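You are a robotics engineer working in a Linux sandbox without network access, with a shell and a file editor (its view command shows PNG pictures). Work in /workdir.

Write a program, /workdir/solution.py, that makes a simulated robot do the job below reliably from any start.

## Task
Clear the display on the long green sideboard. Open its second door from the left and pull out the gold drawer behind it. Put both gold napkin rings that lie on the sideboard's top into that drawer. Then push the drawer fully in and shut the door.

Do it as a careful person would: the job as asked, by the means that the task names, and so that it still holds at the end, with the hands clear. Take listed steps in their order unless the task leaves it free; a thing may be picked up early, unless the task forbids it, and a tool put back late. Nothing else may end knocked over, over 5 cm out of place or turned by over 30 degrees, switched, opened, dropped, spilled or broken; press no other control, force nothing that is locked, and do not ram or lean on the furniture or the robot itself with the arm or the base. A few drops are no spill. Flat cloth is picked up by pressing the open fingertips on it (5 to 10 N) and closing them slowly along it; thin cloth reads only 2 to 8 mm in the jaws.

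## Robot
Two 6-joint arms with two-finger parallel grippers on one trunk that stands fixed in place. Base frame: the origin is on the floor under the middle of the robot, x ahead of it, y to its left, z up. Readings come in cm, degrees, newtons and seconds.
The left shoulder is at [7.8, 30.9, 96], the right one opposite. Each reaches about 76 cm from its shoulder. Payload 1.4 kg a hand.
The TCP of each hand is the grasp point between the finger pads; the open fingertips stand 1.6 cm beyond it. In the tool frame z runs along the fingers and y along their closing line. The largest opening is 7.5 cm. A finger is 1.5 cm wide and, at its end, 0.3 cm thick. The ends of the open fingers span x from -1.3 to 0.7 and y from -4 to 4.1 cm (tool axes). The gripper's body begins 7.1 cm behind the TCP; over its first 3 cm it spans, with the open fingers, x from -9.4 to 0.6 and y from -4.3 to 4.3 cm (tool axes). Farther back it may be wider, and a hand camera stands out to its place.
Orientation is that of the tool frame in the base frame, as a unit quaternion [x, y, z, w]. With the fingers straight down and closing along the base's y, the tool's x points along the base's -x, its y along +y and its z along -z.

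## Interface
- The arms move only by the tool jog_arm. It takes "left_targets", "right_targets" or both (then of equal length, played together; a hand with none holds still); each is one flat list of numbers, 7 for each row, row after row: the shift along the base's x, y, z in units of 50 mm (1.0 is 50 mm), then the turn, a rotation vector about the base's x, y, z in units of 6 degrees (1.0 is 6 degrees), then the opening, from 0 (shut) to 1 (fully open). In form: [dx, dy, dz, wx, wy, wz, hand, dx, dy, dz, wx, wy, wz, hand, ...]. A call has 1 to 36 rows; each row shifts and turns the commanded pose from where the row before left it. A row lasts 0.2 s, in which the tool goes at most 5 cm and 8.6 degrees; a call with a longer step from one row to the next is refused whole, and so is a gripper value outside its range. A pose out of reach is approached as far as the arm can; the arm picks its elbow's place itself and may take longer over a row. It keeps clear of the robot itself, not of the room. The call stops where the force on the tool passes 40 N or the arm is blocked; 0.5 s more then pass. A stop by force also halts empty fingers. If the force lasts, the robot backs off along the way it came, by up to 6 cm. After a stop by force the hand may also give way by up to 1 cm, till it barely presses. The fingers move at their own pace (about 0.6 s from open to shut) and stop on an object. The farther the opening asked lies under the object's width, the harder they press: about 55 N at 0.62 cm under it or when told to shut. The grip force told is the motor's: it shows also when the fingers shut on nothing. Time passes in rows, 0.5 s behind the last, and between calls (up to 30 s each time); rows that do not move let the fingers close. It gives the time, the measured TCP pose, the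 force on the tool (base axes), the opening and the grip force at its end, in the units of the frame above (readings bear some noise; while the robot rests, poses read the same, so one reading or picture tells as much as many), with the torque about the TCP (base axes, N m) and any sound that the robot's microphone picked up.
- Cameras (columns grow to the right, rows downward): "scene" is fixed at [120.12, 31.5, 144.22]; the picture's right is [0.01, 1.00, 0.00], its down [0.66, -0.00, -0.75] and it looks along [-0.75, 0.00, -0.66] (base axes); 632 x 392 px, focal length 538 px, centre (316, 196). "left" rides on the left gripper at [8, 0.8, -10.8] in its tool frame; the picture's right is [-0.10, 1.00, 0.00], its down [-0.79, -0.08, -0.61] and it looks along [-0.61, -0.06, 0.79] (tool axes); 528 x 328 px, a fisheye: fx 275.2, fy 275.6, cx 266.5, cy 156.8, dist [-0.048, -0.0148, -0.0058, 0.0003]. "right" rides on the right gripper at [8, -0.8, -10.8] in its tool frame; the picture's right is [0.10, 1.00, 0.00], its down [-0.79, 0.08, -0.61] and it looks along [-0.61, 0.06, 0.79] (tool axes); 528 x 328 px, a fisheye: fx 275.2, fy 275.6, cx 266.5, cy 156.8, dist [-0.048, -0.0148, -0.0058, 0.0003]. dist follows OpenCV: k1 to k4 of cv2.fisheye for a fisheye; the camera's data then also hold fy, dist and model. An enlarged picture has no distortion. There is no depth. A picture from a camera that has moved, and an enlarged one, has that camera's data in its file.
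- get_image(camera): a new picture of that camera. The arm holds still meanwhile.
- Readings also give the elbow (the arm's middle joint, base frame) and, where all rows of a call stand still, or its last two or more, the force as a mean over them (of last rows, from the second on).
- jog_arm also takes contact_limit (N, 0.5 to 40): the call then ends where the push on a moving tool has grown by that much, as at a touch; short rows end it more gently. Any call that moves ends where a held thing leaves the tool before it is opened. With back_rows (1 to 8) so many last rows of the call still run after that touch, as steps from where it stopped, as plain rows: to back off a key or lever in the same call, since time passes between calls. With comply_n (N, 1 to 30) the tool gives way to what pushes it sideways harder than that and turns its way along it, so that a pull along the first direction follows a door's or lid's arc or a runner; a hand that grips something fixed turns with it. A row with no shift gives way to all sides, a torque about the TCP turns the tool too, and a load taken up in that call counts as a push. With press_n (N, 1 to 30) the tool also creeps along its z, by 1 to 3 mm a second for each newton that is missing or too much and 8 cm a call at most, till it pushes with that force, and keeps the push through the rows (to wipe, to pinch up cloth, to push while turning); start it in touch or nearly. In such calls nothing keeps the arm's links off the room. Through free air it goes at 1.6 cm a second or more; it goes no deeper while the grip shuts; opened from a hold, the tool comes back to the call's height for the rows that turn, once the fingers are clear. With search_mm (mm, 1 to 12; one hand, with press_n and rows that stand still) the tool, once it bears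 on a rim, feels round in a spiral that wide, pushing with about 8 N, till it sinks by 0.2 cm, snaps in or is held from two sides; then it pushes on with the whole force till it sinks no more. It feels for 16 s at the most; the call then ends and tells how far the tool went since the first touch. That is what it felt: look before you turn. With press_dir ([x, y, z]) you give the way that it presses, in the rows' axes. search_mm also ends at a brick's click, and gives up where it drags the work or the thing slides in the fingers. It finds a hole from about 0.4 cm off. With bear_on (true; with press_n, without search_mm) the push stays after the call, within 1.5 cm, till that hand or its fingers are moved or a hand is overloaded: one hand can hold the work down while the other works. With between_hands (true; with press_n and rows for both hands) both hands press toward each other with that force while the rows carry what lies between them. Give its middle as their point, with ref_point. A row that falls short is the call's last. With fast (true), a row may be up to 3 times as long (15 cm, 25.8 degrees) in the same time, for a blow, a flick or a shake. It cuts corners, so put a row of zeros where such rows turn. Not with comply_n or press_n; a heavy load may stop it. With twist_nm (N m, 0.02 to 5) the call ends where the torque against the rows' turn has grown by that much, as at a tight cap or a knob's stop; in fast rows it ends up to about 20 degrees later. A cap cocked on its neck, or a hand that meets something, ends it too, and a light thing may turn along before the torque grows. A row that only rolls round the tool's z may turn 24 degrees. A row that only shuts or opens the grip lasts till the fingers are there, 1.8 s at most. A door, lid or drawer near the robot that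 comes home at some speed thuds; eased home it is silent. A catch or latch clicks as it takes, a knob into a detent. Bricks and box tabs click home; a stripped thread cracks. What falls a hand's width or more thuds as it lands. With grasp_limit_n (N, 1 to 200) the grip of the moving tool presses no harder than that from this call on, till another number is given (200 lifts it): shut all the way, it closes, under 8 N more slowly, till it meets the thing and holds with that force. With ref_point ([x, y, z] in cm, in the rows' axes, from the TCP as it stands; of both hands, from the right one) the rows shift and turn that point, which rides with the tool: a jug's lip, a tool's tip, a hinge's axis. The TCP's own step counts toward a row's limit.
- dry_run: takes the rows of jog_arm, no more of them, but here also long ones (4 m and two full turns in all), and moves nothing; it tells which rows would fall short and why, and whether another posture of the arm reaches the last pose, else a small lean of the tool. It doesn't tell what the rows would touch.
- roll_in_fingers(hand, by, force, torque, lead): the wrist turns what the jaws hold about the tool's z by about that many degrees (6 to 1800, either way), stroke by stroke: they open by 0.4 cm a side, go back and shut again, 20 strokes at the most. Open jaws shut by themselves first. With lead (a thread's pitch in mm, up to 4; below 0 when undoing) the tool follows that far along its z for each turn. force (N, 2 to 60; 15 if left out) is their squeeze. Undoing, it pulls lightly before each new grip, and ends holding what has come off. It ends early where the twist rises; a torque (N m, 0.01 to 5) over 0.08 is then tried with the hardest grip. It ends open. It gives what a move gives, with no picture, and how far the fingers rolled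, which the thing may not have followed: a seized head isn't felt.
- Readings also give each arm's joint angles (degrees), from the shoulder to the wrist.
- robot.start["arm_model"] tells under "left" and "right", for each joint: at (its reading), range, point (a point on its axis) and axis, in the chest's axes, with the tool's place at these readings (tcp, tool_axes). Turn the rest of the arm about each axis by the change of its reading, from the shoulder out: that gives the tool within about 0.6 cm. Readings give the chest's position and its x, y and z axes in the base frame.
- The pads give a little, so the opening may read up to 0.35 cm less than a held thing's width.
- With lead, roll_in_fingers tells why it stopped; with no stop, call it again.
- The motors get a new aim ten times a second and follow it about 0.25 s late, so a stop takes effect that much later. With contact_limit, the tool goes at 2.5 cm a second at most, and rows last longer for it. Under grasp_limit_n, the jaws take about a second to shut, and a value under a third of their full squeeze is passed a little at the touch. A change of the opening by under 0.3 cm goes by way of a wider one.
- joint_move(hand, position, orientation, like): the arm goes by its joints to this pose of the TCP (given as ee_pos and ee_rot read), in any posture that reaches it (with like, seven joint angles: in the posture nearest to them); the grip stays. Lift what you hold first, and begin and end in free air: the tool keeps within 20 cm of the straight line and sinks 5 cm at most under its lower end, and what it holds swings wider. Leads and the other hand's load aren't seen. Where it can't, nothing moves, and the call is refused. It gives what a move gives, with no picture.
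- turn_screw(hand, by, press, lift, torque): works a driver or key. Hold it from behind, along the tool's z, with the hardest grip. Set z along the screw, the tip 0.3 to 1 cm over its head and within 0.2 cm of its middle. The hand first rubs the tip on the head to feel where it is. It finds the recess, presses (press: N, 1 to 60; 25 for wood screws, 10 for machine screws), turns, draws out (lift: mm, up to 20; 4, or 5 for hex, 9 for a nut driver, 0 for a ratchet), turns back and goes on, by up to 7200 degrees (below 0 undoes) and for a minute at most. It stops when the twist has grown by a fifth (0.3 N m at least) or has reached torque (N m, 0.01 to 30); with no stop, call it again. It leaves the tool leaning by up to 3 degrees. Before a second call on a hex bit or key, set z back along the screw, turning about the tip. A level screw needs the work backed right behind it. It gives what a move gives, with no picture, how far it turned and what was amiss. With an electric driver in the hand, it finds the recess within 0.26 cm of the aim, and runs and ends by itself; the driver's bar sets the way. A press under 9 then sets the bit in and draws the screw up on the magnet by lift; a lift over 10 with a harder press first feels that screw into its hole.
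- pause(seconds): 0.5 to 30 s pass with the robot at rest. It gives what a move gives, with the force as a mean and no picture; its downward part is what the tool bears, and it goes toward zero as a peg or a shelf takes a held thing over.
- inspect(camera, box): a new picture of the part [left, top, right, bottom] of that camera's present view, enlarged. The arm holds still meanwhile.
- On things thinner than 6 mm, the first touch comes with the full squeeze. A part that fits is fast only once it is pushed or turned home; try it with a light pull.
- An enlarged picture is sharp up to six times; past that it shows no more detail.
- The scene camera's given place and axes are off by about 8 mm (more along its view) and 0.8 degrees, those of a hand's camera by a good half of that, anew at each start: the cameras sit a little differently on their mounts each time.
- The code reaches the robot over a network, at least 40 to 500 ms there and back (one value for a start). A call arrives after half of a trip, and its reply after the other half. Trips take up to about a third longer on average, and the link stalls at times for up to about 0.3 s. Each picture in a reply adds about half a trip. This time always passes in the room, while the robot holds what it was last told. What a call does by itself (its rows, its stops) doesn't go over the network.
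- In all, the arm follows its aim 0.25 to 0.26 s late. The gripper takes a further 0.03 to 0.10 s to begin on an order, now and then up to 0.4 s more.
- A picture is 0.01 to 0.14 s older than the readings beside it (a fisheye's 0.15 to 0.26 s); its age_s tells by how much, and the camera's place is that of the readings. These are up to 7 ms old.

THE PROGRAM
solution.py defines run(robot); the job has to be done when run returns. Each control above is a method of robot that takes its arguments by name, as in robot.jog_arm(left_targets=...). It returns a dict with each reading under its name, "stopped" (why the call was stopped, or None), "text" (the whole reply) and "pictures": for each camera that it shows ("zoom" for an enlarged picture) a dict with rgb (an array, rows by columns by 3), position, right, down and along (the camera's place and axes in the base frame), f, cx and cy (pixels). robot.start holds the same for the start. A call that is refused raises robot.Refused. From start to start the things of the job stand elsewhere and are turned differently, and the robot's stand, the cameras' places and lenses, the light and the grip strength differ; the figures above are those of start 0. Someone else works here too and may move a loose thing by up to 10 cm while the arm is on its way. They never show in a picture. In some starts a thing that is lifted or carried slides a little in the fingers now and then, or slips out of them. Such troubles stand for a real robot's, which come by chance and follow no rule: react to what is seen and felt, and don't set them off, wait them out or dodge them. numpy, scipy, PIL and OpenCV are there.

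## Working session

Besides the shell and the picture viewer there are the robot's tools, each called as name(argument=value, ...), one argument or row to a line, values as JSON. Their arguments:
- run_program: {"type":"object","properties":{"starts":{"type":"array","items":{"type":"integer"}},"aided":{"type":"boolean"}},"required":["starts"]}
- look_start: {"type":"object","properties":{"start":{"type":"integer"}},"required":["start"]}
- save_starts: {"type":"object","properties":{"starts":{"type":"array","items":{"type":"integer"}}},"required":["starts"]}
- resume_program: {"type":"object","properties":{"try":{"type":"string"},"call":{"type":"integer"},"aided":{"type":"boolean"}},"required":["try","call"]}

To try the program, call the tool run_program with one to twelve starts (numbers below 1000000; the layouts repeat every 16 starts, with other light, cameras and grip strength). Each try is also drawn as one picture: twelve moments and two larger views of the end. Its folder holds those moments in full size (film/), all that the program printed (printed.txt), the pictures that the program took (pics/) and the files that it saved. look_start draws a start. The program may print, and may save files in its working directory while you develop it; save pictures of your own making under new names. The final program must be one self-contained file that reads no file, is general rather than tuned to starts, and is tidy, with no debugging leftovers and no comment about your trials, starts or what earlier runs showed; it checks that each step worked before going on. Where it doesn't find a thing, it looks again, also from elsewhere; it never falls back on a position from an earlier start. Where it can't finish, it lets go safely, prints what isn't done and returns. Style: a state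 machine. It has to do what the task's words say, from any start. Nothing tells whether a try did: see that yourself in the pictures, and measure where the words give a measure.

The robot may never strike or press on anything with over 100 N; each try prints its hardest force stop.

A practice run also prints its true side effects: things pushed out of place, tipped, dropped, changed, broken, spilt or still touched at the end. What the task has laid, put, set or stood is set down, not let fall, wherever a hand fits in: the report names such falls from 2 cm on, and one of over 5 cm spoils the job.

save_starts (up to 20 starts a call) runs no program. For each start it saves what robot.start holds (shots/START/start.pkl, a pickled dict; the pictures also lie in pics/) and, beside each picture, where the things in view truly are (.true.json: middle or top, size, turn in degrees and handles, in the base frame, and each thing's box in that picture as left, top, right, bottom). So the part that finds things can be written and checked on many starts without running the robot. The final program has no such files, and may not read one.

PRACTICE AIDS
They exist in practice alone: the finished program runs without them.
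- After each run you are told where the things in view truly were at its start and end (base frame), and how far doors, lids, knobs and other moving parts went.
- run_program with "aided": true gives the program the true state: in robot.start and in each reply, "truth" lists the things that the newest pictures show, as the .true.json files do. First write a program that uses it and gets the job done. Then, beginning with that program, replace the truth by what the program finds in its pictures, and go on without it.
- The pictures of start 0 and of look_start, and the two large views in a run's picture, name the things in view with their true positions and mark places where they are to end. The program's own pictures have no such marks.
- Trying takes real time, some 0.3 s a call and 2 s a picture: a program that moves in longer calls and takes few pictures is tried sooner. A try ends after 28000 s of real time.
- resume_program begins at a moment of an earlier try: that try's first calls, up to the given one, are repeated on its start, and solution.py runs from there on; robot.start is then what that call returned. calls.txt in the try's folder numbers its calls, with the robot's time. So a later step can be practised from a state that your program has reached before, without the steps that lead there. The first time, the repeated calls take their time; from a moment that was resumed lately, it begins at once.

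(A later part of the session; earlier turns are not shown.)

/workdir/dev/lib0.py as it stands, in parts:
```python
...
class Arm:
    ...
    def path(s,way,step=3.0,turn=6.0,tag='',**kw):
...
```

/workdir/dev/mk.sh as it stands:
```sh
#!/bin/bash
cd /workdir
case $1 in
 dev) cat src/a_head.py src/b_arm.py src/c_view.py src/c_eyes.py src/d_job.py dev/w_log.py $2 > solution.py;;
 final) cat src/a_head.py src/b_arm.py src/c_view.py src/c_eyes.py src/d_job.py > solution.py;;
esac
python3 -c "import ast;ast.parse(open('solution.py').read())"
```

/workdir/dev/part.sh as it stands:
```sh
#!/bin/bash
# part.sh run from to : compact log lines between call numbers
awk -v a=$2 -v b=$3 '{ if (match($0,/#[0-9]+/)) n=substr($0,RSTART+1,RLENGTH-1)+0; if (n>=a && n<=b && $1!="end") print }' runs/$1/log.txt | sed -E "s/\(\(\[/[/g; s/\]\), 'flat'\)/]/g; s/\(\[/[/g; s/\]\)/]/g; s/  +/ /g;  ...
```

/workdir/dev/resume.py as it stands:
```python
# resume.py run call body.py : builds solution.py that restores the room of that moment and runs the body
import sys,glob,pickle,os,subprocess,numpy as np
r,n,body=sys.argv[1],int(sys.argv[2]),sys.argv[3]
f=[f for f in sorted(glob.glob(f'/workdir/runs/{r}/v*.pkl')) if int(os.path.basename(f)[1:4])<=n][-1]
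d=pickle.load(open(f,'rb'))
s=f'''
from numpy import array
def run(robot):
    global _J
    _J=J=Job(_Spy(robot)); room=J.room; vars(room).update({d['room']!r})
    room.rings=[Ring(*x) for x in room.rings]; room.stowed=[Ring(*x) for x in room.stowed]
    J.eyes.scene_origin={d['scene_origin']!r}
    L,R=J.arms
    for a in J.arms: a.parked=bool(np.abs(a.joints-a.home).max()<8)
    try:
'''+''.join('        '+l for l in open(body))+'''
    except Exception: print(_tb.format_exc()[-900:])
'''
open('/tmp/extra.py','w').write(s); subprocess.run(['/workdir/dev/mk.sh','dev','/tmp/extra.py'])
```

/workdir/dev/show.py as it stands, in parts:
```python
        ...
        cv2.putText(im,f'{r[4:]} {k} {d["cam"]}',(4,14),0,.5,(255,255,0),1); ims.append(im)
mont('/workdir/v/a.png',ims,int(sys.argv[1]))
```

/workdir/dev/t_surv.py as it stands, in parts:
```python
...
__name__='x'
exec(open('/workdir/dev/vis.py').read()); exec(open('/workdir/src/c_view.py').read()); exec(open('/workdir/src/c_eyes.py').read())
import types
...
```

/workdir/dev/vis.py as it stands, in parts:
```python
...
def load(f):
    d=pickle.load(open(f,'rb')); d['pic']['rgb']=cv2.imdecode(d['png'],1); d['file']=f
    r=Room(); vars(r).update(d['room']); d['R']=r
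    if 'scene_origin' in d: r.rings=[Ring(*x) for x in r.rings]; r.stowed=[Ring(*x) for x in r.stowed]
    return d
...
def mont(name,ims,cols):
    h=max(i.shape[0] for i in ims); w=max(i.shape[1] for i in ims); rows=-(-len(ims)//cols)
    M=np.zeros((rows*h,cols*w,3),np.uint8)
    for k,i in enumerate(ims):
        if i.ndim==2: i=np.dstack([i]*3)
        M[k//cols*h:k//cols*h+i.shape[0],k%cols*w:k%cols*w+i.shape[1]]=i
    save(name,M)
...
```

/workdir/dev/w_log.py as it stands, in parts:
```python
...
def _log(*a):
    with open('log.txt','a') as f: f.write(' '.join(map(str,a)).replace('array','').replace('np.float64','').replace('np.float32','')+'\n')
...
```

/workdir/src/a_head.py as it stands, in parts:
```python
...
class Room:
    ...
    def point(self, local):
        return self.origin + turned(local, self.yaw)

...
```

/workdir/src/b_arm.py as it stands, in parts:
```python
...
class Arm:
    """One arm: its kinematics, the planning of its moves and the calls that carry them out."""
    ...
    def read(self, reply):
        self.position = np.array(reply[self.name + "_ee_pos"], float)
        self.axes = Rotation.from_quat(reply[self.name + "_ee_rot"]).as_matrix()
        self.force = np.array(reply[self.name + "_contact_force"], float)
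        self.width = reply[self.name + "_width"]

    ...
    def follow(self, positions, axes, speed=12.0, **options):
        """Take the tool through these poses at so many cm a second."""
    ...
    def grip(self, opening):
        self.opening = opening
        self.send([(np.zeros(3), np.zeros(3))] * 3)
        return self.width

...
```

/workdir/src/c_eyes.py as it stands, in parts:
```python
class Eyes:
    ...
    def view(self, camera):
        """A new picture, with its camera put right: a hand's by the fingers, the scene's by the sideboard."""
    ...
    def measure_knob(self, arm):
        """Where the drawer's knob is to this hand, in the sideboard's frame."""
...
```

run_program(
  starts=[27,42],
  aided=true,
)

```text
start 27: the program ran to its end; ended at 310 s after 136 calls; force stops 0; side effects: none; picture: runs/020_start27/film.png
truly, at the start (base frame, cm): second sideboard door middle [59.4, 27.8, 48.4], turned to 0.0 degrees (shut 0.0, open 100.0); napkin ring middle [72.3, 27.9, 77.2], turned 138.0 degrees; napkin ring middle [61.0, 41.9, 77.2], turned 31.0 degrees
truly, at the end (base frame, cm): second sideboard door middle [59.4, 27.8, 48.4], turned to -0.0 degrees (shut 0.0, open 100.0)
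truly, parts that move: second sideboard door turns from 0 (shut) to 100 (open) degrees: 0 at the start, 0 to 89.3 on the way, -0 at the end; first sideboard door turns from 0 (shut) to 108 (open) degrees: 0 at the start, 0 to 0 on the way, 0 at the end; napkin drawer slides from 0 (shut) to 280 (open) mm: 0 at the start, 0 to 0 on the way, 0 at the end; coaster drawer slides from 0 (shut) to 280 (open) mm: 0 at the start, 0 to 229.2 on the way, -0 at the end; left lamp price tag turns from -2 (shut) to 150 (open) degrees: -0 at the start, -0 to -0 on the way, -0 at the end
The job is done.

start 42: the program ran to its end; ended at 135 s after 56 calls; force stops 0; side effects: none; picture: runs/020_start42/film.png
truly, at the start (base frame, cm): second sideboard door middle [66.7, -2.3, 48.4], turned to 0.0 degrees (shut 0.0, open 100.0); napkin ring middle [73.6, 2.0, 77.2], turned 128.0 degrees; napkin ring middle [78.8, 27.2, 77.2], turned -45.0 degrees
truly, at the end (base frame, cm): second sideboard door middle [41.7, -26.4, 48.4], turned to 89.6 degrees (shut 0.0, open 100.0); coaster drawer middle [89.8, -0.9, 64.8], slid to -0.0 (shut 0.0, open 28.0); napkin ring middle [73.6, 2.0, 77.2], turned 128.0 degrees; napkin ring middle [78.8, 27.2, 77.2], turned -45.0 degrees
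truly, parts that move: second sideboard door turns from 0 (shut) to 100 (open) degrees: 0 at the start, 0 to 89.6 on the way, 89.6 at the end; first sideboard door turns from 0 (shut) to 108 (open) degrees: 0 at the start, 0 to 0 on the way, 0 at the end; napkin drawer slides from 0 (shut) to 280 (open) mm: 0 at the start, 0 to 0 on the way, 0 at the end; coaster drawer slides from 0 (shut) to 280 (open) mm: 0 at the start, 0 to 0 on the way, -0 at the end
pull_drawer: the fingers missed the knob
pull_drawer: the drawer's knob is out of reach
pull_drawer: the drawer's knob is out of reach
pull_drawer: the drawer's knob is out of reach
pull_drawer: the drawer's knob is out of reach
pull_drawer: the drawer's knob is out of reach
Not done: pull out the drawer; put both rings into the drawer; push the drawer in; shut the door
```

```bash
cd /workdir && dev/part.sh 020_start42 36 56 150; echo; dev/part.sh 020_start27 53 100 150 | grep -v "^ *#"; grep -A14 "== pull_drawer" runs/012_start26/log.txt | head -16 | cut -c1-130
```

```text
 #36 86s l n=27 [37.2 -44.6 93.3] lag [0.1 -0.2 -0.8] F [-5. -1. -4.] w 7.47 t19 e37 
 -- door_angle #38 91.32 [89.6, 0.0]
== pull_drawer #38
 #39 93s l n=18 [-14. -38.9 97.1] lag [-0.2 0.1 0.2] F [-1. 2. 1.] w 7.47 t3 e101 
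 #41 106s r n=52 [21.5 -2.1 68.4] lag [0.2 0.2 0.6] F [3. -5. 5.] w 4.5 t81 e66 
 -- measure_knob #43 [20.74 5.37 64.75] 
 #44 110s r n=5 [20.8 1.5 65.9] lag [-0.3 0.1 0.7] F [2. -4. 4.] w 4.5 t81 e46 
 #45 111s r n=1 [21. 1.3 65.2] lag [-0.3 -0. 0.7] F [0. -2. 3.] w 4.5 t80 e46 
 -- measure_knob #47 [20.69 5.79 64.75] 
 #48 115s r n=3 [20.8 4.2 65.2] lag [-0.3 0.3 1.1] F [2. -6. 7.] w 4.5 t81 e29 
 #49 116s r n=1 [20.9 3.9 64.3] lag [-0.2 0.1 0.7] F [4. -6. 4.] w 4.5 t80 e29 
 #50 117s r n=1 [20.9 3.9 64.3] lag [-0.1 -0. 0.2] F [1. -4. 3.] w 4.5 t80 e28 
 #51 118s r n=1 [20.9 3.9 64.2] lag [-0.1 -0.2 -0.2] F [-0. 1. -3.] w 4.5 t80 e29 
 #52 120s r n=4 [20.8 5.4 64.2] lag [-0.3 -0.2 -0.1] F [-4. 6. -4.] w 4.5 t80 e14 
 #53 122s r n=3 [21. 5.1 63.6] lag [-0. -0.5 -0.8] F [2. -3. 0.] w 0.0 t79 e16 
!! pull_drawer: the fingers missed the knob
 #54 124s r n=7 [22.5 -2.7 63.] lag [0.9 -1. -1.9] F [1. -1. -2.] w 0.0 t77 e60 
== pull_drawer #54
!! pull_drawer: the drawer's knob is out of reach
== pull_drawer #54
!! pull_drawer: the drawer's knob is out of reach
== pull_drawer #54
!! pull_drawer: the drawer's knob is out of reach
== pull_drawer #54
!! pull_drawer: the drawer's knob is out of reach
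== pull_drawer #54
!! pull_drawer: the drawer's knob is out of reach
 #56 135s r n=44 [65.4 -46.8 96.8] lag [0.1 -0. -0.1] F [3. 3. 2.] w 0.0 t2 e102 
!! Not done: pull out the drawer; put both rings into the drawer; push the drawer in; shut the door

 -- survey #55 [[[31.1, 11.8, 75.3]], []] T [[31.2, 12.1, 77.2], [13.3, 14., 77.2]]
== find_rings #55
 -- survey #57 [[[31.1, 11.8, 75.3]], []] T [[31.2, 12.1, 77.2], [13.3, 14., 77.2]]
== pick_ring #57
 -- ring #60 [13.2 13.6 76.6]  T [[31.2, 12.1, 77.2], [13.3, 14., 77.2]]
 -- ring #63 [13.3 13.7 76.6]  T [[31.2, 12.1, 77.2], [13.3, 14., 77.2]]
== stow_ring #65
== check_ring #70
 -- survey #73 [[], [[17.5, -8.3, 65.]]] T [[31.2, 12.1, 77.2], [18.5, -7.5, 65.2]]
== find_rings #73
 -- survey #75 [[], [[17.6, -8.3, 64.9]]] T [[31.2, 12.1, 77.2], [18.5, -7.5, 65.2]]
== pick_ring #75
 -- ring #78 [30.7 12.2 76.]  T [[31.2, 12.1, 77.2], [18.5, -7.5, 65.2]]
 -- ring #81 [30.9 12.4 76.1]  T [[31.2, 12.1, 77.2], [18.5, -7.5, 65.2]]
== stow_ring #84
== check_ring #89
 -- survey #92 [[], [[23.4, -5.3, 65.4]]] T [[24.6, -4.7, 65.2], [18.5, -7.5, 65.2]]
== find_rings #92
 -- survey #94 [[], [[23.5, -5.3, 65.]]] T [[24.6, -4.7, 65.2], [18.5, -7.5, 65.2]]
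 -- survey #96 [[], [[18.7, -8., 65.2], [25., -5.3, 65.2]]] T [[24.6, -4.7, 65.2], [18.5, -7.5, 65.2]]
== push_drawer #96
== pull_drawer #38
  #39 80s l n=17 [-13.3 -39.6  97. ] lag [-0.   0.2  0.1] F [-0.  4.  2.] w 7.5 t3 e102 
  #41 93s r n=55 [21.5 -2.  68.5] lag [0.2 0.3 0.7] F [ 5. -6.  5.] w 4.5 t81 e62 
 -- measure_knob #43 [21.47  4.33 64.67] 
  #44 95s r n=4 [21.6  0.5 65.9] lag [-0.2  0.1  0.9] F [ 1. -3.  3.] w 4.5 t81 e47 
  #45 96s r n=1 [21.8  0.3 64.8] lag [-0.2  0.   0.6] F [ 3. -5.  5.] w 4.5 t80 e46 
 -- measure_knob #47 [21.41  4.19 64.42] 
  #48 99s r n=3 [21.4  2.5 64.4] lag [-0.4  0.2  0.8] F [ 5. -8.  7.] w 4.5 t81 e32 
  #49 100s r n=4 [21.5  3.9 62.7] lag [-0.1 -0.3 -0.6] F [-4.  4. -3.] w 4.5 t79 e13 
  #50 102s r n=3 [21.   4.7 64.8] lag [-0.5  0.5  1.5] F [-6.  8. -0.] w 1.73 t83 e11 
  #51 108s r n=31 [ 21.3 -17.9  66. ] lag [-0.3  2.7  2.4] F [-2.  6. -2.] w 1.73 t60 e94 
  #52 110s r n=3 [ 21.2 -19.7  64.7] lag [-0.3  0.8  1. ] F [0. 1. 2.] w 4.53 t57 e94 
  #53 111s r n=4 [ 21.5 -22.7  65.5] lag [ 0.1  0.  -0.4] F [-1.  3. -6.] w 4.53 t55 e100 
 -- measure_knob #55 [ 21.42 -17.52  65.61] 
  #56 114s r n=5 [ 21.7 -22.8  72.3] lag [ 0.   0.1 -0.4] F [-1.  2. -4.] w 4.53 t55 e106 
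--
```

```bash
cd /workdir && cat > /tmp/b.py <<'E'
J.robot.label='knob'
arm=R; arm.opening=4.5; axes=arm.axes.copy(); ahead=axes[:,2]
room.knob=np.array([20.69,5.79,64.75])
p0=arm.position.copy()
Arm.within_reach=lambda s,p,a:p
def rep():
    k=J.eyes.measure_knob(arm); o=J.robot.last
    _log('   knob in tool',arm.axes.T@(room.point(k)-arm.position),'joints',o['right_joint angles'],'mine',arm.joints,'tq',o['right_torque'])
rep()
for d in (0.5,1.0,1.4,1.8,2.2,2.6):
    arm.follow(p0+d*ahead,axes,2.0)
    try: rep()
    except Trouble as e: _log(e)
arm.grip(0.0); J.eyes.view('right'); J.eyes.view('scene')
E
python3 dev/resume.py 020_start42 51 /tmp/b.py; sed -i 's/e\[:330 if .reach. in e else 60\]/e[:330 if ("reach" in e or "passed" in e) else 60]/' dev/w_log.py; python3 dev/resume.py 020_start42 51 /tmp/b.py
```

```text
(no output)
```

resume_program(
  try="020_start42",
  call=51,
  aided=true,
)

```text
start 42: the program ran to its end; ended at 147 s after 25 calls; force stops 0; side effects: inner drawer is still touched; picture: runs/021_start42/film.png
truly, at the start (base frame, cm): second sideboard door middle [66.7, -2.3, 48.4], turned to 0.0 degrees (shut 0.0, open 100.0); napkin ring middle [73.6, 2.0, 77.2], turned 128.0 degrees; napkin ring middle [78.8, 27.2, 77.2], turned -45.0 degrees
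truly, at the end (base frame, cm): second sideboard door middle [41.7, -26.4, 48.4], turned to 89.6 degrees (shut 0.0, open 100.0); coaster drawer middle [89.8, -0.9, 64.8], slid to -0.0 (shut 0.0, open 28.0); napkin ring middle [73.6, 2.0, 77.2], turned 128.0 degrees; inner drawer top [87.8, -0.9, 64.0], turned -90.0 degrees; napkin ring middle [78.8, 27.2, 77.2], turned -45.0 degrees; tumbler middle [83.0, 3.0, 52.1], turned -90.0 degrees; tumbler middle [83.0, -7.0, 52.1], turned -90.0 degrees; tumbler middle [83.0, 13.0, 52.1], turned -90.0 degrees; tumbler middle [83.0, -17.0, 52.1], turned -90.0 degrees; small marble obelisk middle [87.0, 29.6, 80.5], turned -90.0 degrees; tall glass vase middle [94.3, -5.1, 97.1], turned -90.0 degrees
truly, parts that move: second sideboard door turns from 0 (shut) to 100 (open) degrees: 0 at the start, 0 to 89.6 on the way, 89.6 at the end; first sideboard door turns from 0 (shut) to 108 (open) degrees: 0 at the start, 0 to 0 on the way, 0 at the end; coaster drawer slides from 0 (shut) to 280 (open) mm: 0 at the start, 0 to 0 on the way, -0 at the end
```

```bash
cd /workdir && grep -v "measure_knob" runs/021_start42/log.txt | sed -E 's/  +/ /g; s/\[ /[/g' | cut -c1-215; python3 - <<'E'
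__name__='x'
exec(open('/workdir/dev/vis.py').read())
ims=[]
for f in sorted(glob.glob('/workdir/runs/021_start42/v*.pkl')):
    d=load(f)
    if d['cam']=='right':
        im=cv2.resize((255*(d['pic']['rgb'][50:220,180:360]/255.)**.6).astype(np.uint8),None,fx=1.8,fy=1.8); cv2.putText(im,os.path.basename(f)[:4],(2,14),0,.5,(255,255,0),1); ims.append(im)
mont('/workdir/v/a.png',ims,4)
E
```

```text
 knob in tool [-0.83 0.22 1.95] joints [30.6, 103.7, 0.0, 42.3, -45.0, 115.5, 4.9] mine [30.59 103.62 28.65 -45.04 -25.62 4.87] tq [0.04, -0.03, -0.06]
 #3 122s r n=2 [20.6 4.5 64.9] lag [-0.3 0.2 0.8] F [2. -6. 5.] w 4.5 t81 e25 
 knob in tool [0.01 -0.15 1.33] joints [30.5, 104.5, 0.0, 38.8, -42.9, 115.4, 4.9] mine [30.52 104.42 25.26 -43.03 -25.4 4.9 ] tq [0.07, -0.02, -0.05]
 #6 125s r n=2 [20.4 5.4 65.5] lag [-0.5 0.5 1.4] F [0. -1. 3.] w 4.5 t81 e19 
 knob in tool [0.55 -0.33 0.83] joints [30.3, 106.7, 0.0, 32.9, -39.7, 115.2, 4.9] mine [30.27 106.74 19.03 -39.79 -25.18 4.88] tq [0.03, 0.02, -0.05]
 #9 128s r n=2 [20.7 5.4 64.2] lag [-0.2 0.1 0.3] F [-4. 5. -3.] w 4.5 t80 e13 
 knob in tool [-0.85 0.23 1.06] joints [30.1, 110.4, 0.0, 27.1, -35.8, 115.0, 4.8] mine [30.05 110.28 13.41 -35.71 -24.96 4.88] tq [-0.02, 0.09, -0.06]
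 #12 132s r n=2 [20.9 5.1 62.9] lag [0. -0.5 -1. ] F [-1. -0. -1.] w 4.5 t78 e6 
 knob in tool [-2.47 0.91 1.51] joints [30.0, 115.6, 0.0, 19.8, -31.8, 115.0, 4.8] mine [30.01 115.32 6.36 -31.85 -25. 4.92] tq [-0.04, 0.12, -0.05]
 #15 136s r n=2 [20.2 6.7 66.5] lag [0. 0. 0.] F [1. -2. 4.] w 4.5 t83 e4 ['right hand out of reach, approached as far as the arm can: row 2 (row 2: joint 2 at its end (1 is at the shoulder); short by 0.4 cm and 0.0
 knob in tool [-2.89 0.48 -0.19] joints [29.8, 114.7, 0.0, 16.4, -31.0, 114.8, 4.8] mine [29.82 116.03 -0.1 -29.61 -24.88 4.82] tq [0.08, -0.06, -0.03]
 #18 139s r n=8 [20.5 6.3 65.3] lag [0. 0. 0.] F [-0. -1. 4.] w 4.5 t81 e-0 ['right hand out of reach, approached as far as the arm can: row 3 (row 3: joint 2 at its end (1 is at the shoulder); short by 0.4 cm and 0
 knob in tool [-2.03 -0.05 -0.78] joints [29.8, 116.5, 0.0, 15.2, -28.8, 114.8, 4.7] mine [29.81 116.51 1.37 -28.7 -24.93 4.68] tq [0.03, -0.07, -0.07]
 #21 143s r n=3 [21.1 5.3 62.9] lag [0.6 -0.9 -2.4] F [2. -5. 2.] w 0.0 t78 e1 
```

View /workdir/v/a.png

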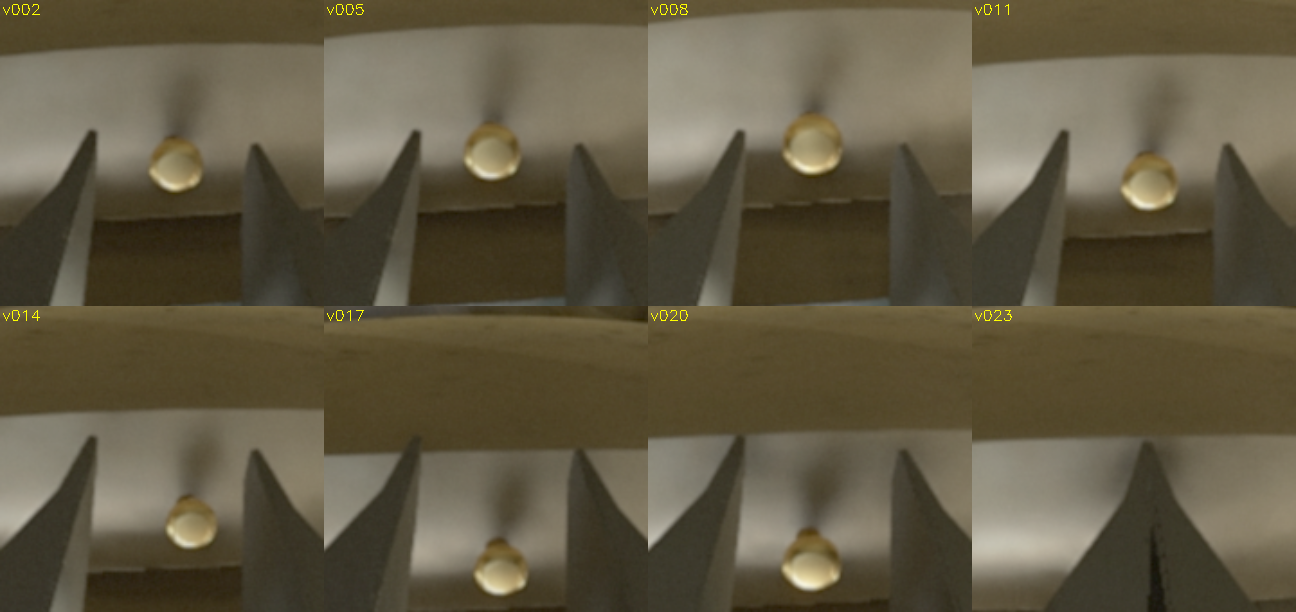

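```bash
cd /workdir && ls . src dev && wc -l src/* && cat src/a_head.py src/b_arm.py
```

```text
.:
dev
pics
runs
shots
solution.py
src
src_v1
start0
v

dev:
c_truth.py
chk.sh
crop.py
e1.py
e2.py
e3.py
e4.py
fake.py
lib0.py
m1.py
m2.py
m3.py
mk.sh
model.py
mont.py
part.sh
reach.py
resume.py
show.py
sub.py
sum.sh
t1.py
t9.py
t_cal.py
t_env.py
t_f1.py
t_f2.py
t_f3.py
t_f4.py
t_f5.py
t_feat.py
t_feat2.py
t_feat3.py
t_front.py
t_hand.py
t_knob.py
t_lamp.py
t_moved.py
t_obel.py
t_pull.py
t_ring.py
t_route.py
t_surv.py
t_tip.py
t_top.py
view0.py
vis.py
w_log.py
x_lay.py
x_lay2.py

src:
a_head.py
b_arm.py
c_eyes.py
c_view.py
d_job.py
  226 src/a_head.py
  273 src/b_arm.py
  243 src/c_eyes.py
  182 src/c_view.py
  603 src/d_job.py
 1527 total
"""Put the two napkin rings into the drawer behind the sideboard's second door, and shut both.

Lengths are in cm and angles in degrees. The sideboard's frame (u, n, z) has its origin on the
floor under the second door's pull, u along the front toward that door's hinge and n into the
sideboard. The frame, the door's angle, the knob and the loose things are found in pictures;
only the build of the furniture and of the robot is given here.
"""
from collections import Counter, namedtuple
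from contextlib import contextmanager, suppress

import cv2
import numpy as np
from scipy import ndimage
from scipy.spatial.transform import Rotation

UP = np.array([0.0, 0.0, 1.0])

# The sideboard, in its own frame.
TOP_Z, TOP_EDGE_N = 76.0, 3.1
DOOR_TOP_Z, DOOR_FRONT_N, DOOR_BACK_N, DOOR_END_U = 73.9, 1.25, 3.05, -3.55
HINGE = np.array([46.8, 2.0, 0.0])
PULL, PULL_WIDTH, PULL_SPACING = np.array([0.0, 1.3, 74.0]), 3.5, 7.6
KNOB, KNOB_RADIUS = np.array([20.65, 5.1, 66.8]), 0.9
DRAWER_U, DRAWER_FRONT_N, DRAWER_FLOOR_Z, DRAWER_RIM_Z = (-1.9, 43.3), 6.55, 64.0, 70.1
RING_RADIUS, RING_HEIGHT, RING_COUNT = 2.2, 2.5, 2

# The arms. Joints: heading, shoulder, elbow (0 is straight), wrist pitch, wrist bend, roll.
SHOULDER_Z, SHOULDER_OUT, UPPER_ARM, FOREARM, WRIST_LINK = 96.0, 2.0, 26.4, 25.23, 7.39
ELBOW_OFFSET = 13.77
WRIST_TO_TCP = np.array([4.4, 0.0, 16.64])
JOINT_LOW = np.array([-148.0, -88.0, 0.0, -88.0, -88.0, -118.0])
JOINT_HIGH = np.array([148.0, 118.0, 161.0, 88.0, 88.0, 118.0])
FULL_OPENING, RING_OPENING, WALL_OPENING = 7.5, 6.8, 3.2

# In the tool frame: the hand's camera, a line of sight past the fingers, and a finger's outline as
# that camera sees it (y from the pad outward).
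CAMERA, CLEAR_SIGHT = np.array([8.0, 0.0, -10.8]), np.array([-0.31, 0.0, 0.95])
FINGER_OUTLINE = np.array([(-3.13, 0.0, -2.03), (-0.94, 0.0, 1.16), (0.43, 0.0, 1.66),
                           (0.85, 0.13, 1.22), (0.85, 0.7, -1.66), (0.85, 2.13, -5.03)])

Ring = namedtuple("Ring", "centre axis")
Grasp = namedtuple("Grasp", "cost ring arm axes short by_wall")


class Trouble(Exception):
    """A step did not work out; the state machine decides whether to try it again."""


# ---------------------------------------------------------------- geometry

def unit(v):
    return v / np.linalg.norm(v, axis=-1, keepdims=True)


def dot(a, b):
    return (a * b).sum(-1)


def vectors(*parts):
    return np.stack(np.broadcast_arrays(*parts), -1).astype(float)


def heading(yaw):
    return vectors(np.cos(np.radians(yaw)), np.sin(np.radians(yaw)), 0.0)


def turned(v, yaw):
    """The vector v turned about the vertical."""
    v = np.asarray(v, float)
    return v[..., :1] * heading(yaw) + v[..., 1:2] * heading(np.add(yaw, 90.0)) + v[..., 2:] * UP


def aim(yaw, tilt):
    """Tool axes with level jaws and the fingers leaning from straight down toward yaw."""
    tilt = np.radians(tilt)
    x = turned(vectors(-np.cos(tilt), 0.0, -np.sin(tilt)), yaw)
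    z = turned(vectors(np.sin(tilt), 0.0, -np.cos(tilt)), yaw)
    return np.stack([x, np.cross(z, x), z], -1)


def grid(*axes):
    """Every combination of the given values, as one flat array for each axis."""
    return [a.ravel().astype(float) for a in np.meshgrid(*axes, indexing="ij")]


@contextmanager
def supposing(thing, **values):
    """Give some attributes other values while a move is planned."""
    before = {name: getattr(thing, name) for name in values}
    vars(thing).update(values)
    try:
        yield
    finally:
        vars(thing).update(before)


def turn_between(start, end):
    return np.degrees(Rotation.from_matrix(end @ start.T).as_rotvec())


def half_height(axis):
    """How far a ring with this axis reaches below its centre."""
    rise = np.minimum(np.abs(axis[..., 2]), 1.0)
    return RING_HEIGHT / 2 * rise + RING_RADIUS * np.sqrt(1 - rise ** 2)


def gap_between(a, b):
    return np.linalg.norm((a - b)[..., :2], axis=-1)


class Room:
    """What is known of the furniture and the things on it."""

    def __init__(self):
        self.origin, self.yaw = None, 0.0
        self.door, self.drawer = 0.0, 0.0
        self.knob = KNOB.copy()
        self.rings, self.stowed = [], []             # still to be picked up; set down in the drawer
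        self.ornaments, self.coasters = [], []       # all of them in the base frame

    def point(self, local):
        return self.origin + turned(local, self.yaw)

    def local(self, point):
        return turned(point - self.origin, -self.yaw)

    def shift(self, by):
        """Put right a first estimate of the origin, and of what was seen along with it."""
        self.origin = self.origin + by
        self.rings = [Ring(centre + by, axis) for centre, axis in self.rings]
        self.ornaments = [centre + by for centre in self.ornaments]

    def on_door(self, local, angle):
        """Where a point of the shut door goes when the door stands at this angle."""
        return self.point(HINGE + turned(np.asarray(local, float) - HINGE, angle))

    def knob_at(self, drawn):
        return self.point(self.knob - vectors(0.0, drawn, 0.0))

    def drawer_middle(self):
        return self.point([np.mean(DRAWER_U), (DRAWER_FRONT_N - self.drawer + TOP_EDGE_N) / 2, DRAWER_FLOOR_Z + 1])

    def floor_under(self, point):
        return TOP_Z if point[2] > DRAWER_RIM_Z + 2 and self.local(point)[1] > TOP_EDGE_N - 1 else DRAWER_FLOOR_Z

    def on_floor(self, ring):
        """The ring at the height at which it must truly lie."""
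        return Ring(np.r_[ring.centre[:2], self.floor_under(ring.centre) + half_height(ring.axis)], ring.axis)

    def in_sight(self, eye, point):
        """Whether nothing but loose things stands between the eye and the point."""
        far = np.linalg.norm(eye - point, axis=-1, keepdims=True)
        steps = np.minimum(np.r_[np.arange(1.5, 22.0, 0.7), np.arange(22.0, 80.0, 3.0)], far)
        line = point[..., None, :] + steps[..., None] * unit(eye - point)[..., None, :]
        fixed = [s for s in self.solids() if s[0] not in ("ring", "coaster", "ornament", "knob", "pull")]
        return distances(line, fixed).min((-1, -2)) > 0

    def solids(self):
        """Upright rounded boxes: (name, x, y, yaw, half sizes in x and y, rounding, bottom, top)."""
        found = [("robot", 6, 0, 0, 12, 42, 0, 78, 86), ("robot", -1, 0, 0, 0, 0, 3.5, 86, 200),
                 ("robot", 6, 0, 0, 0, 0, 8, 0, 78)]
        if self.origin is None:
            return found

        def box(name, u, n, z, rounding=0.0, angle=0.0):
            x, y, _ = self.on_door([np.mean(u), np.mean(n), 0.0], angle)
            found.append((name, x, y, self.yaw + angle, np.ptp(u) / 2, np.ptp(n) / 2, rounding, *z))

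        front, face = (DOOR_FRONT_N, DOOR_BACK_N), DRAWER_FRONT_N - self.drawer
        walls = (DRAWER_FLOOR_Z - 0.6, DRAWER_RIM_Z)
        box("top", (-56, 152), (TOP_EDGE_N, 50), (72, TOP_Z))
        box("carcass", (-56, 152), (DRAWER_FRONT_N + 1, 50), (0, 72))
        box("other doors", (-56, DOOR_END_U), front, (22, DOOR_TOP_Z))
        box("other doors", (48, 152), front, (22, DOOR_TOP_Z))
        box("other pull", -PULL_SPACING + np.array([-0.5, 0.5]) * PULL_WIDTH, (-0.5, 2), (73.3, 74.1))
        box("door", (DOOR_END_U, 47.8), front, (22, DOOR_TOP_Z), angle=self.door)
        box("pull", np.array([-0.5, 0.5]) * PULL_WIDTH, (-0.5, 2), (73.3, 74.1), angle=self.door)
        box("drawer", DRAWER_U, (face, face + 1), walls)
        box("drawer", (DRAWER_U[0], DRAWER_U[0] + 1), (face, 9), walls)
        box("drawer", (DRAWER_U[1] - 1, DRAWER_U[1]), (face, 9), walls)
        box("drawer floor", DRAWER_U, (face, 9), (walls[0], DRAWER_FLOOR_Z))
        box("knob", [self.knob[0]], (face - 1, face), self.knob[2] + np.array([-1, 1]), KNOB_RADIUS)
        box("lamp", (-32, -19), (20.5, 33), (TOP_Z, 160))
        box("lamp", [-25.5], [27], (121, 160), 21)
        box("vase", [25], [30], (TOP_Z, 120), 12.5)
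        box("bowl", (50, 85), [27], (TOP_Z + 6, 90), 17)
        box("bowl", (54, 81), [27], (TOP_Z, 90), 14)
        for (x, y, z), axis in self.rings + self.stowed:
            found.append(("ring", x, y, 0, 0, 0, RING_RADIUS, z - half_height(axis), z + half_height(axis)))
        for x, y, _ in self.coasters:
            found.append(("coaster", x, y, 0, 0, 0, 4.8, DRAWER_FLOOR_Z, DRAWER_FLOOR_Z + 0.8))
        for x, y, _ in self.ornaments:
            found.append(("ornament", x, y, self.yaw, 2.3, 2.3, 0.3, TOP_Z, TOP_Z + 2.5))
            found.append(("ornament", x, y, 0, 0, 0, 2.3, TOP_Z, TOP_Z + 9))
        return found


def distances(points, solids):
    """The signed distance from each point to each solid."""
    x, y, yaw, half_x, half_y, rounding, bottom, top = np.array([s[1:] for s in solids], np.float32).T
    points = points.astype(np.float32)
    dx, dy, z = points[..., :1] - x, points[..., 1:2] - y, points[..., 2:]
    cos, sin = np.cos(np.radians(yaw)), np.sin(np.radians(yaw))

    def combine(a, b):
        outside = np.sqrt(np.maximum(a, 0) ** 2 + np.maximum(b, 0) ** 2)
        return outside + np.minimum(np.maximum(a, b), 0)

    level = combine(np.abs(dx * cos + dy * sin) - half_x, np.abs(dy * cos - dx * sin) - half_y)
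    return combine(level - rounding, np.maximum(bottom - z, z - top))


def finger_spheres(opening, spacing=1.18):
    """Spheres (x, y, z, radius) in the tool frame that fill both fingers."""
    z = np.arange(1.3, -7.0, -spacing)
    radius = np.interp(z, [-7.0, 1.3], [1.4, 0.3])
    back = np.interp(z, [-7.0, -5.6, -4.2, 1.3], [-9.4, -7.6, -5.6, -1.3])
    return np.concatenate([vectors(x, side * (opening / 2 + radius), z, radius)
                           for side in (-1, 1) for x in (0.7 - radius, back + radius)])


def hand_spheres(opening, side):
    body = [(x, y, -8.8, 2.0) for x in (-1.4, -7.4) for y in (-2.6, 2.6)]
    motors = [(-4.4, 0.0, -12.0, 3.2), (-4.4, 0.0, -16.6, 3.5)]
    camera = [(8.8, 0.8 * side, -11.8, 1.8), (5.6, 0.8 * side, -12.0, 0.9), (2.4, 0.8 * side, -12.0, 0.9)]
    return np.concatenate([finger_spheres(opening), body, motors, camera])


# ---------------------------------------------------------------- arms

class Arm:
    """One arm: its kinematics, the planning of its moves and the calls that carry them out."""

    def __init__(self, robot, room, name):
        self.robot, self.room, self.name = robot, room, name
        self.side = 1 if name == "left" else -1
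        self.foot = np.array([6.0, 30.0 * self.side, SHOULDER_Z])
        self.home = np.array([10.0 if self.side > 0 else -55.0, -10.0, 102.0, 72.0, 0.0, 0.0])
        self.other, self.parked = None, False
        self.random = np.random.default_rng(0)
        self.read(robot.start)
        self.opening = self.width
        self.forget_command()

    # kinematics

    def solve(self, position, axes):
        """Joint angles for tool poses; the elbow's is negative where a pose is out of reach."""
        wrist = position - axes @ WRIST_TO_TCP - self.foot
        yaw = np.degrees(np.arctan2(wrist[..., 1], wrist[..., 0]))
        out, across = heading(yaw), heading(yaw + 90)
        x, z = axes[..., 0], axes[..., 2]
        bend = np.clip(dot(z, across), -0.9999, 0.9999)
        link = unit(z - bend[..., None] * across + 1e-9)
        level_x = np.cross(across, link)
        roll = np.degrees(np.arctan2(dot(x, np.cross(z, level_x)), dot(x, level_x)))
        joint = wrist - WRIST_LINK * link
        reach, rise = dot(joint, out) - SHOULDER_OUT, joint[..., 2]
        cos = (reach ** 2 + rise ** 2 - UPPER_ARM ** 2 - FOREARM ** 2) / (2 * UPPER_ARM * FOREARM)
        elbow = np.arccos(np.clip(cos, -1, 1))
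        shoulder = np.degrees(np.arctan2(reach, rise) - np.arctan2(
            FOREARM * np.sin(elbow), UPPER_ARM + FOREARM * np.cos(elbow)))
        elbow = np.degrees(elbow) - 100 * np.maximum(cos - 1, 0)
        pitch = np.degrees(np.arctan2(dot(link, out), link[..., 2])) % 360
        return vectors(yaw, shoulder, elbow, pitch - shoulder - elbow - ELBOW_OFFSET,
                       np.degrees(np.arcsin(bend)), roll)

    def place(self, joints):
        """The tool's position and axes, and spheres that fill the arm's links."""
        yaw, shoulder, elbow, pitch, bend, roll = np.moveaxis(joints, -1, 0)
        out, across = heading(yaw), heading(yaw + 90)

        def mix(a, b, angle):
            angle = np.radians(angle)[..., None]
            return a * np.cos(angle) + b * np.sin(angle)

        start = self.foot + SHOULDER_OUT * out
        middle = start + UPPER_ARM * mix(UP, out, shoulder)
        end = middle + FOREARM * mix(UP, out, shoulder + elbow)
        link = mix(UP, out, shoulder + elbow + pitch + ELBOW_OFFSET)
        wrist, level_x, z = end + WRIST_LINK * link, np.cross(across, link), mix(link, across, bend)
        x = mix(level_x, np.cross(z, level_x), roll)
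        axes = np.stack([x, np.cross(z, x), z], -1)
        links = [start + (middle - start) * t for t in (0.5, 0.75, 1.0)]
        links += [middle + (end - middle) * t for t in (0.25, 0.5, 0.75, 1.0)] + [wrist - 4 * level_x]
        return wrist + axes @ WRIST_TO_TCP, axes, np.stack(links, -2)

    def spheres(self, joints, opening):
        position, axes, links = self.place(joints)
        hand = hand_spheres(opening, self.side)
        centres = position[..., None, :] + hand[:, :3] @ np.swapaxes(axes, -1, -2)
        return np.concatenate([centres, links], -2), np.r_[hand[:, 3], np.full(links.shape[-2], 3.8)]

    @property
    def joints(self):
        return self.solve(self.position, self.axes)

    def bearing(self, point):
        offset = point - self.foot
        return np.degrees(np.arctan2(offset[..., 1], offset[..., 0]))

    def within_reach(self, positions, axes):
        """The positions, drawn toward the shoulder where they would stretch the elbow nearly straight."""
        for _ in range(40):
            stretched = self.solve(positions, axes)[:, 2:3] < 14
            if not stretched.any():
                break
            positions = positions - 0.1 * stretched * unit(positions - self.foot)
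        return positions

    # planning

    def clearance(self, joints, opening, other_joints, touch=()):
        """The least gap to anything; the fingers' front half may meet what touch names."""
        centres, radii = self.spheres(joints, opening)
        others = zip(*(part[-13:] for part in self.other.spheres(other_joints, 0.0)))
        solids = self.room.solids() + [("arm", x, y, 0, 0, 0, r + 2, z - r - 2, z + r + 2)
                                       for (x, y, z), r in others]
        gaps = distances(centres, solids) - radii[:, None].astype(np.float32)
        front = np.flatnonzero(finger_spheres(opening)[:, 2] > -3.5)
        for k, solid in enumerate(solids):
            if solid[0] in touch:
                gaps[..., front, k] = np.inf
        return gaps.min((-1, -2))

    def strain(self, position, axes, opening, touch=()):
        """A cost for each pose that grows near joint limits and obstacles; inf if it is unusable."""
        joints = self.solve(position, axes)
        margin = np.minimum(joints - JOINT_LOW, JOINT_HIGH - joints)
        usable = (margin > [3, 3, 8, 3, 8, 3]).all(-1)
        cost = np.full(usable.shape, np.inf)
        if usable.any():
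            gap = self.clearance(joints[usable], opening, self.other.home, touch)
            limits = (np.maximum([15, 15, 35, 15, 30, 15] - margin[usable], 0) ** 2).sum(-1) / 150
            cost[usable] = np.where(gap > 0.2, limits + np.maximum(3.0 - gap, 0) ** 2, np.inf)
        return cost

    def route(self, goal, opening):
        """A smooth way through free air to these joint angles, as tool poses."""
        start = self.joints
        t = np.linspace(0, 1, 33)
        line = start + t[:, None] * (goal - start)
        waves = np.sin(np.pi * t[:, None] * [1, 2, 3])
        ends = self.clearance(line[[0, -1]], opening, self.other.joints)
        wanted = np.minimum(5.0, np.minimum(ends[0] + 25 * t, ends[1] + 25 * (1 - t)))

        def judge(bows):
            ways = line + waves @ bows
            gaps = self.clearance(ways, opening, self.other.joints)
            beyond = np.maximum(np.maximum(JOINT_LOW + 5 - ways, ways - JOINT_HIGH + 5), 0)
            length = np.linalg.norm(np.diff(ways, axis=1) * [1, 1, 1, 0.5, 0.5, 0.3], axis=-1).sum(1)
            lack = np.maximum(wanted - gaps, 0)
            return length + 6 * (lack ** 2).sum(1) + 3 * beyond.sum((1, 2)), lack.max(1), gaps.min(1)

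        bow = np.zeros((3, 6))
        _, lack, gap = (value[0] for value in judge(bow[None]))
        for spread in (20, 20, 14, 14, 10, 10, 7, 7, 5, 5, 3, 3):
            if lack < 0.5:
                break
            bows = bow + self.random.normal(size=(40, 3, 6)) * spread * [[1.0], [0.5], [0.3]]
            bows[0] = bow
            cost, lacks, gaps = judge(bows)
            bow, lack, gap = (value[cost.argmin()] for value in (bows, lacks, gaps))
        if gap < min(1.0, ends.min() - 0.5):
            raise Trouble(f"the {self.name} arm has no free way")
        return self.place(line + waves @ bow)[:2]

    # moving

    def read(self, reply):
        self.position = np.array(reply[self.name + "_ee_pos"], float)
        self.axes = Rotation.from_quat(reply[self.name + "_ee_rot"]).as_matrix()
        self.force = np.array(reply[self.name + "_contact_force"], float)
        self.width = reply[self.name + "_width"]

    def forget_command(self):
        self.command, self.command_axes = self.position.copy(), self.axes.copy()
        self.trim = np.zeros(3)

    def send(self, rows, **options):
        """Play rows of (shift, turn); gives the reason if the robot stopped them."""
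        for first in range(0, len(rows), 36):
            part = rows[first:first + 36]
            flat = [float(v) for shift, turn in part
                    for v in (*shift / 5, *turn / 6, min(self.opening / FULL_OPENING, 1.0))]
            try:
                reply = self.robot.jog_arm(**{self.name + "_targets": flat}, **options)
            except self.robot.Refused as refusal:
                raise Trouble(f"a move was refused ({refusal})")
            self.read(reply)
            self.other.read(reply)
            for shift, turn in part:
                self.command = self.command + shift
                self.command_axes = Rotation.from_rotvec(np.radians(turn)).as_matrix() @ self.command_axes
            astray = np.linalg.norm(self.position - self.command) > 5
            if reply["stopped"] or astray or "now the measured" in reply["text"] or "out of reach" in reply["text"]:
                self.forget_command()
                return reply["stopped"] or "fell short"
        return None

    def follow(self, positions, axes, speed=12.0, **options):
        """Take the tool through these poses at so many cm a second."""
        positions = np.vstack([self.command, np.reshape(positions, (-1, 3)) + self.trim])
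        turns = Rotation.from_matrix(np.concatenate(
            [self.command_axes[None], np.broadcast_to(axes, (len(positions) - 1, 3, 3))]))
        swings = (turns[1:] * turns[:-1].inv()).as_rotvec()
        need = np.maximum(np.linalg.norm(np.diff(positions, axis=0), axis=1) / (0.2 * speed),
                          np.degrees(np.linalg.norm(swings, axis=1)) / min(7.0, 2.0 + 0.4 * speed))
        clock = np.r_[0.0, np.cumsum(need + 1e-6)]
        at = np.interp(np.linspace(0, clock[-1], int(np.ceil(clock[-1])) + 1), clock, np.arange(len(clock)))
        leg = np.minimum(at.astype(int), len(swings) - 1)
        share = (at - leg)[:, None]
        places = positions[leg] + share * (positions[leg + 1] - positions[leg])
        poses = Rotation.from_rotvec(share * swings[leg]) * turns[leg]
        places[1:] = self.within_reach(places, poses.as_matrix())[1:]
        self.parked = False
        return self.send(list(zip(np.diff(places, axis=0),
                                  np.degrees((poses[1:] * poses[:-1].inv()).as_rotvec()))), **options)

    def move(self, positions, axes=None, speed=12.0, **options):
        """Like follow, for a move on which nothing should be met."""
        stopped = self.follow(positions, self.command_axes if axes is None else axes, speed, **options)
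        nearly = np.linalg.norm(self.position - np.reshape(positions, (-1, 3))[-1]) < 2.5
        if stopped and not (stopped == "fell short" and nearly):
            raise Trouble(f"the {self.name} arm was stopped ({stopped})")

    def settle(self, position, within=0.3, tries=3):
        """Make up for the joints' give until the tool is read at this place."""
        for _ in range(tries):
            miss = position - self.position
            if np.linalg.norm(miss) < within:
                break
            self.trim = np.clip(self.command - position + 0.9 * miss, -2.5, 2.5)
            self.move(position, speed=6.0)

    def grip(self, opening):
        self.opening = opening
        self.send([(np.zeros(3), np.zeros(3))] * 3)
        return self.width

    def retreat(self):
        """Draw the tool out of a tight place, along the straight way that is freest."""
        if self.clearance(self.joints, self.opening, self.other.joints) > 2.5:
            return
        back, inward = -self.axes[:, 2], -heading(self.bearing(self.position))
        ways = 7.0 * unit(np.array([back, back + UP, UP, 3 * UP + inward, UP + inward]))
        joints = self.solve(self.position + ways[:, None] * np.array([[0.3], [0.6], [1.0]]), self.axes)
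        beyond = np.maximum(np.maximum(JOINT_LOW + 3 - joints, joints - JOINT_HIGH + 3), 0).sum((1, 2))
        gaps = np.minimum(self.clearance(joints, self.opening, self.other.joints), 4.0).sum(1)
        self.trim = np.zeros(3)
        self.follow(self.position + ways[(gaps - beyond).argmax()], self.axes, 6.0)

    def travel(self, position, axes, opening):
        """Go through free air to a pose, with the other arm out of the way."""
        self.other.park()
        self.go(self.solve(position, axes), opening)

    def go(self, joints, opening):
        positions, axes = self.route(joints, max(opening, self.opening))
        self.opening = opening
        fading = np.linspace(1, 0, len(positions))[:, None] * (self.command - self.position)
        self.trim = np.zeros(3)
        self.move((positions + fading)[1:], axes[1:], speed=18.0)

    def park(self):
        """Fold the arm over its own side of the trunk."""
        if not self.parked:
            self.go(self.home, self.opening)
            self.parked = True


def cheapest_chain(costs, joints, stiffness):
    """One option for each step, with the least sum of costs and changes of posture.

    The chain ends early where no option of a step can be used. Gives the options and the sum.
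    """
    total, links, kept = None, [], []
    for cost, posture in zip(costs, joints):
        options = np.argsort(cost)[:400]
        options = options[np.isfinite(cost[options])]
        if not len(options):
            break
        if total is None:
            total = cost[options]
        else:
            change = ((posture[options][:, None] - before[None]) ** 2).sum(-1)
            through = total + np.where(change < 40.0 ** 2, stiffness * change, np.inf)
            if not np.isfinite(through).any():
                break
            links.append(through.argmin(1))
            total = through.min(1) + cost[options]
        kept.append(options)
        before = posture[options]
    if total is None:
        return [], np.inf
    chain = [total.argmin()]
    for link in reversed(links):
        chain.insert(0, link[chain[0]])
    return [options[k] for options, k in zip(kept, chain)], total.min()
```

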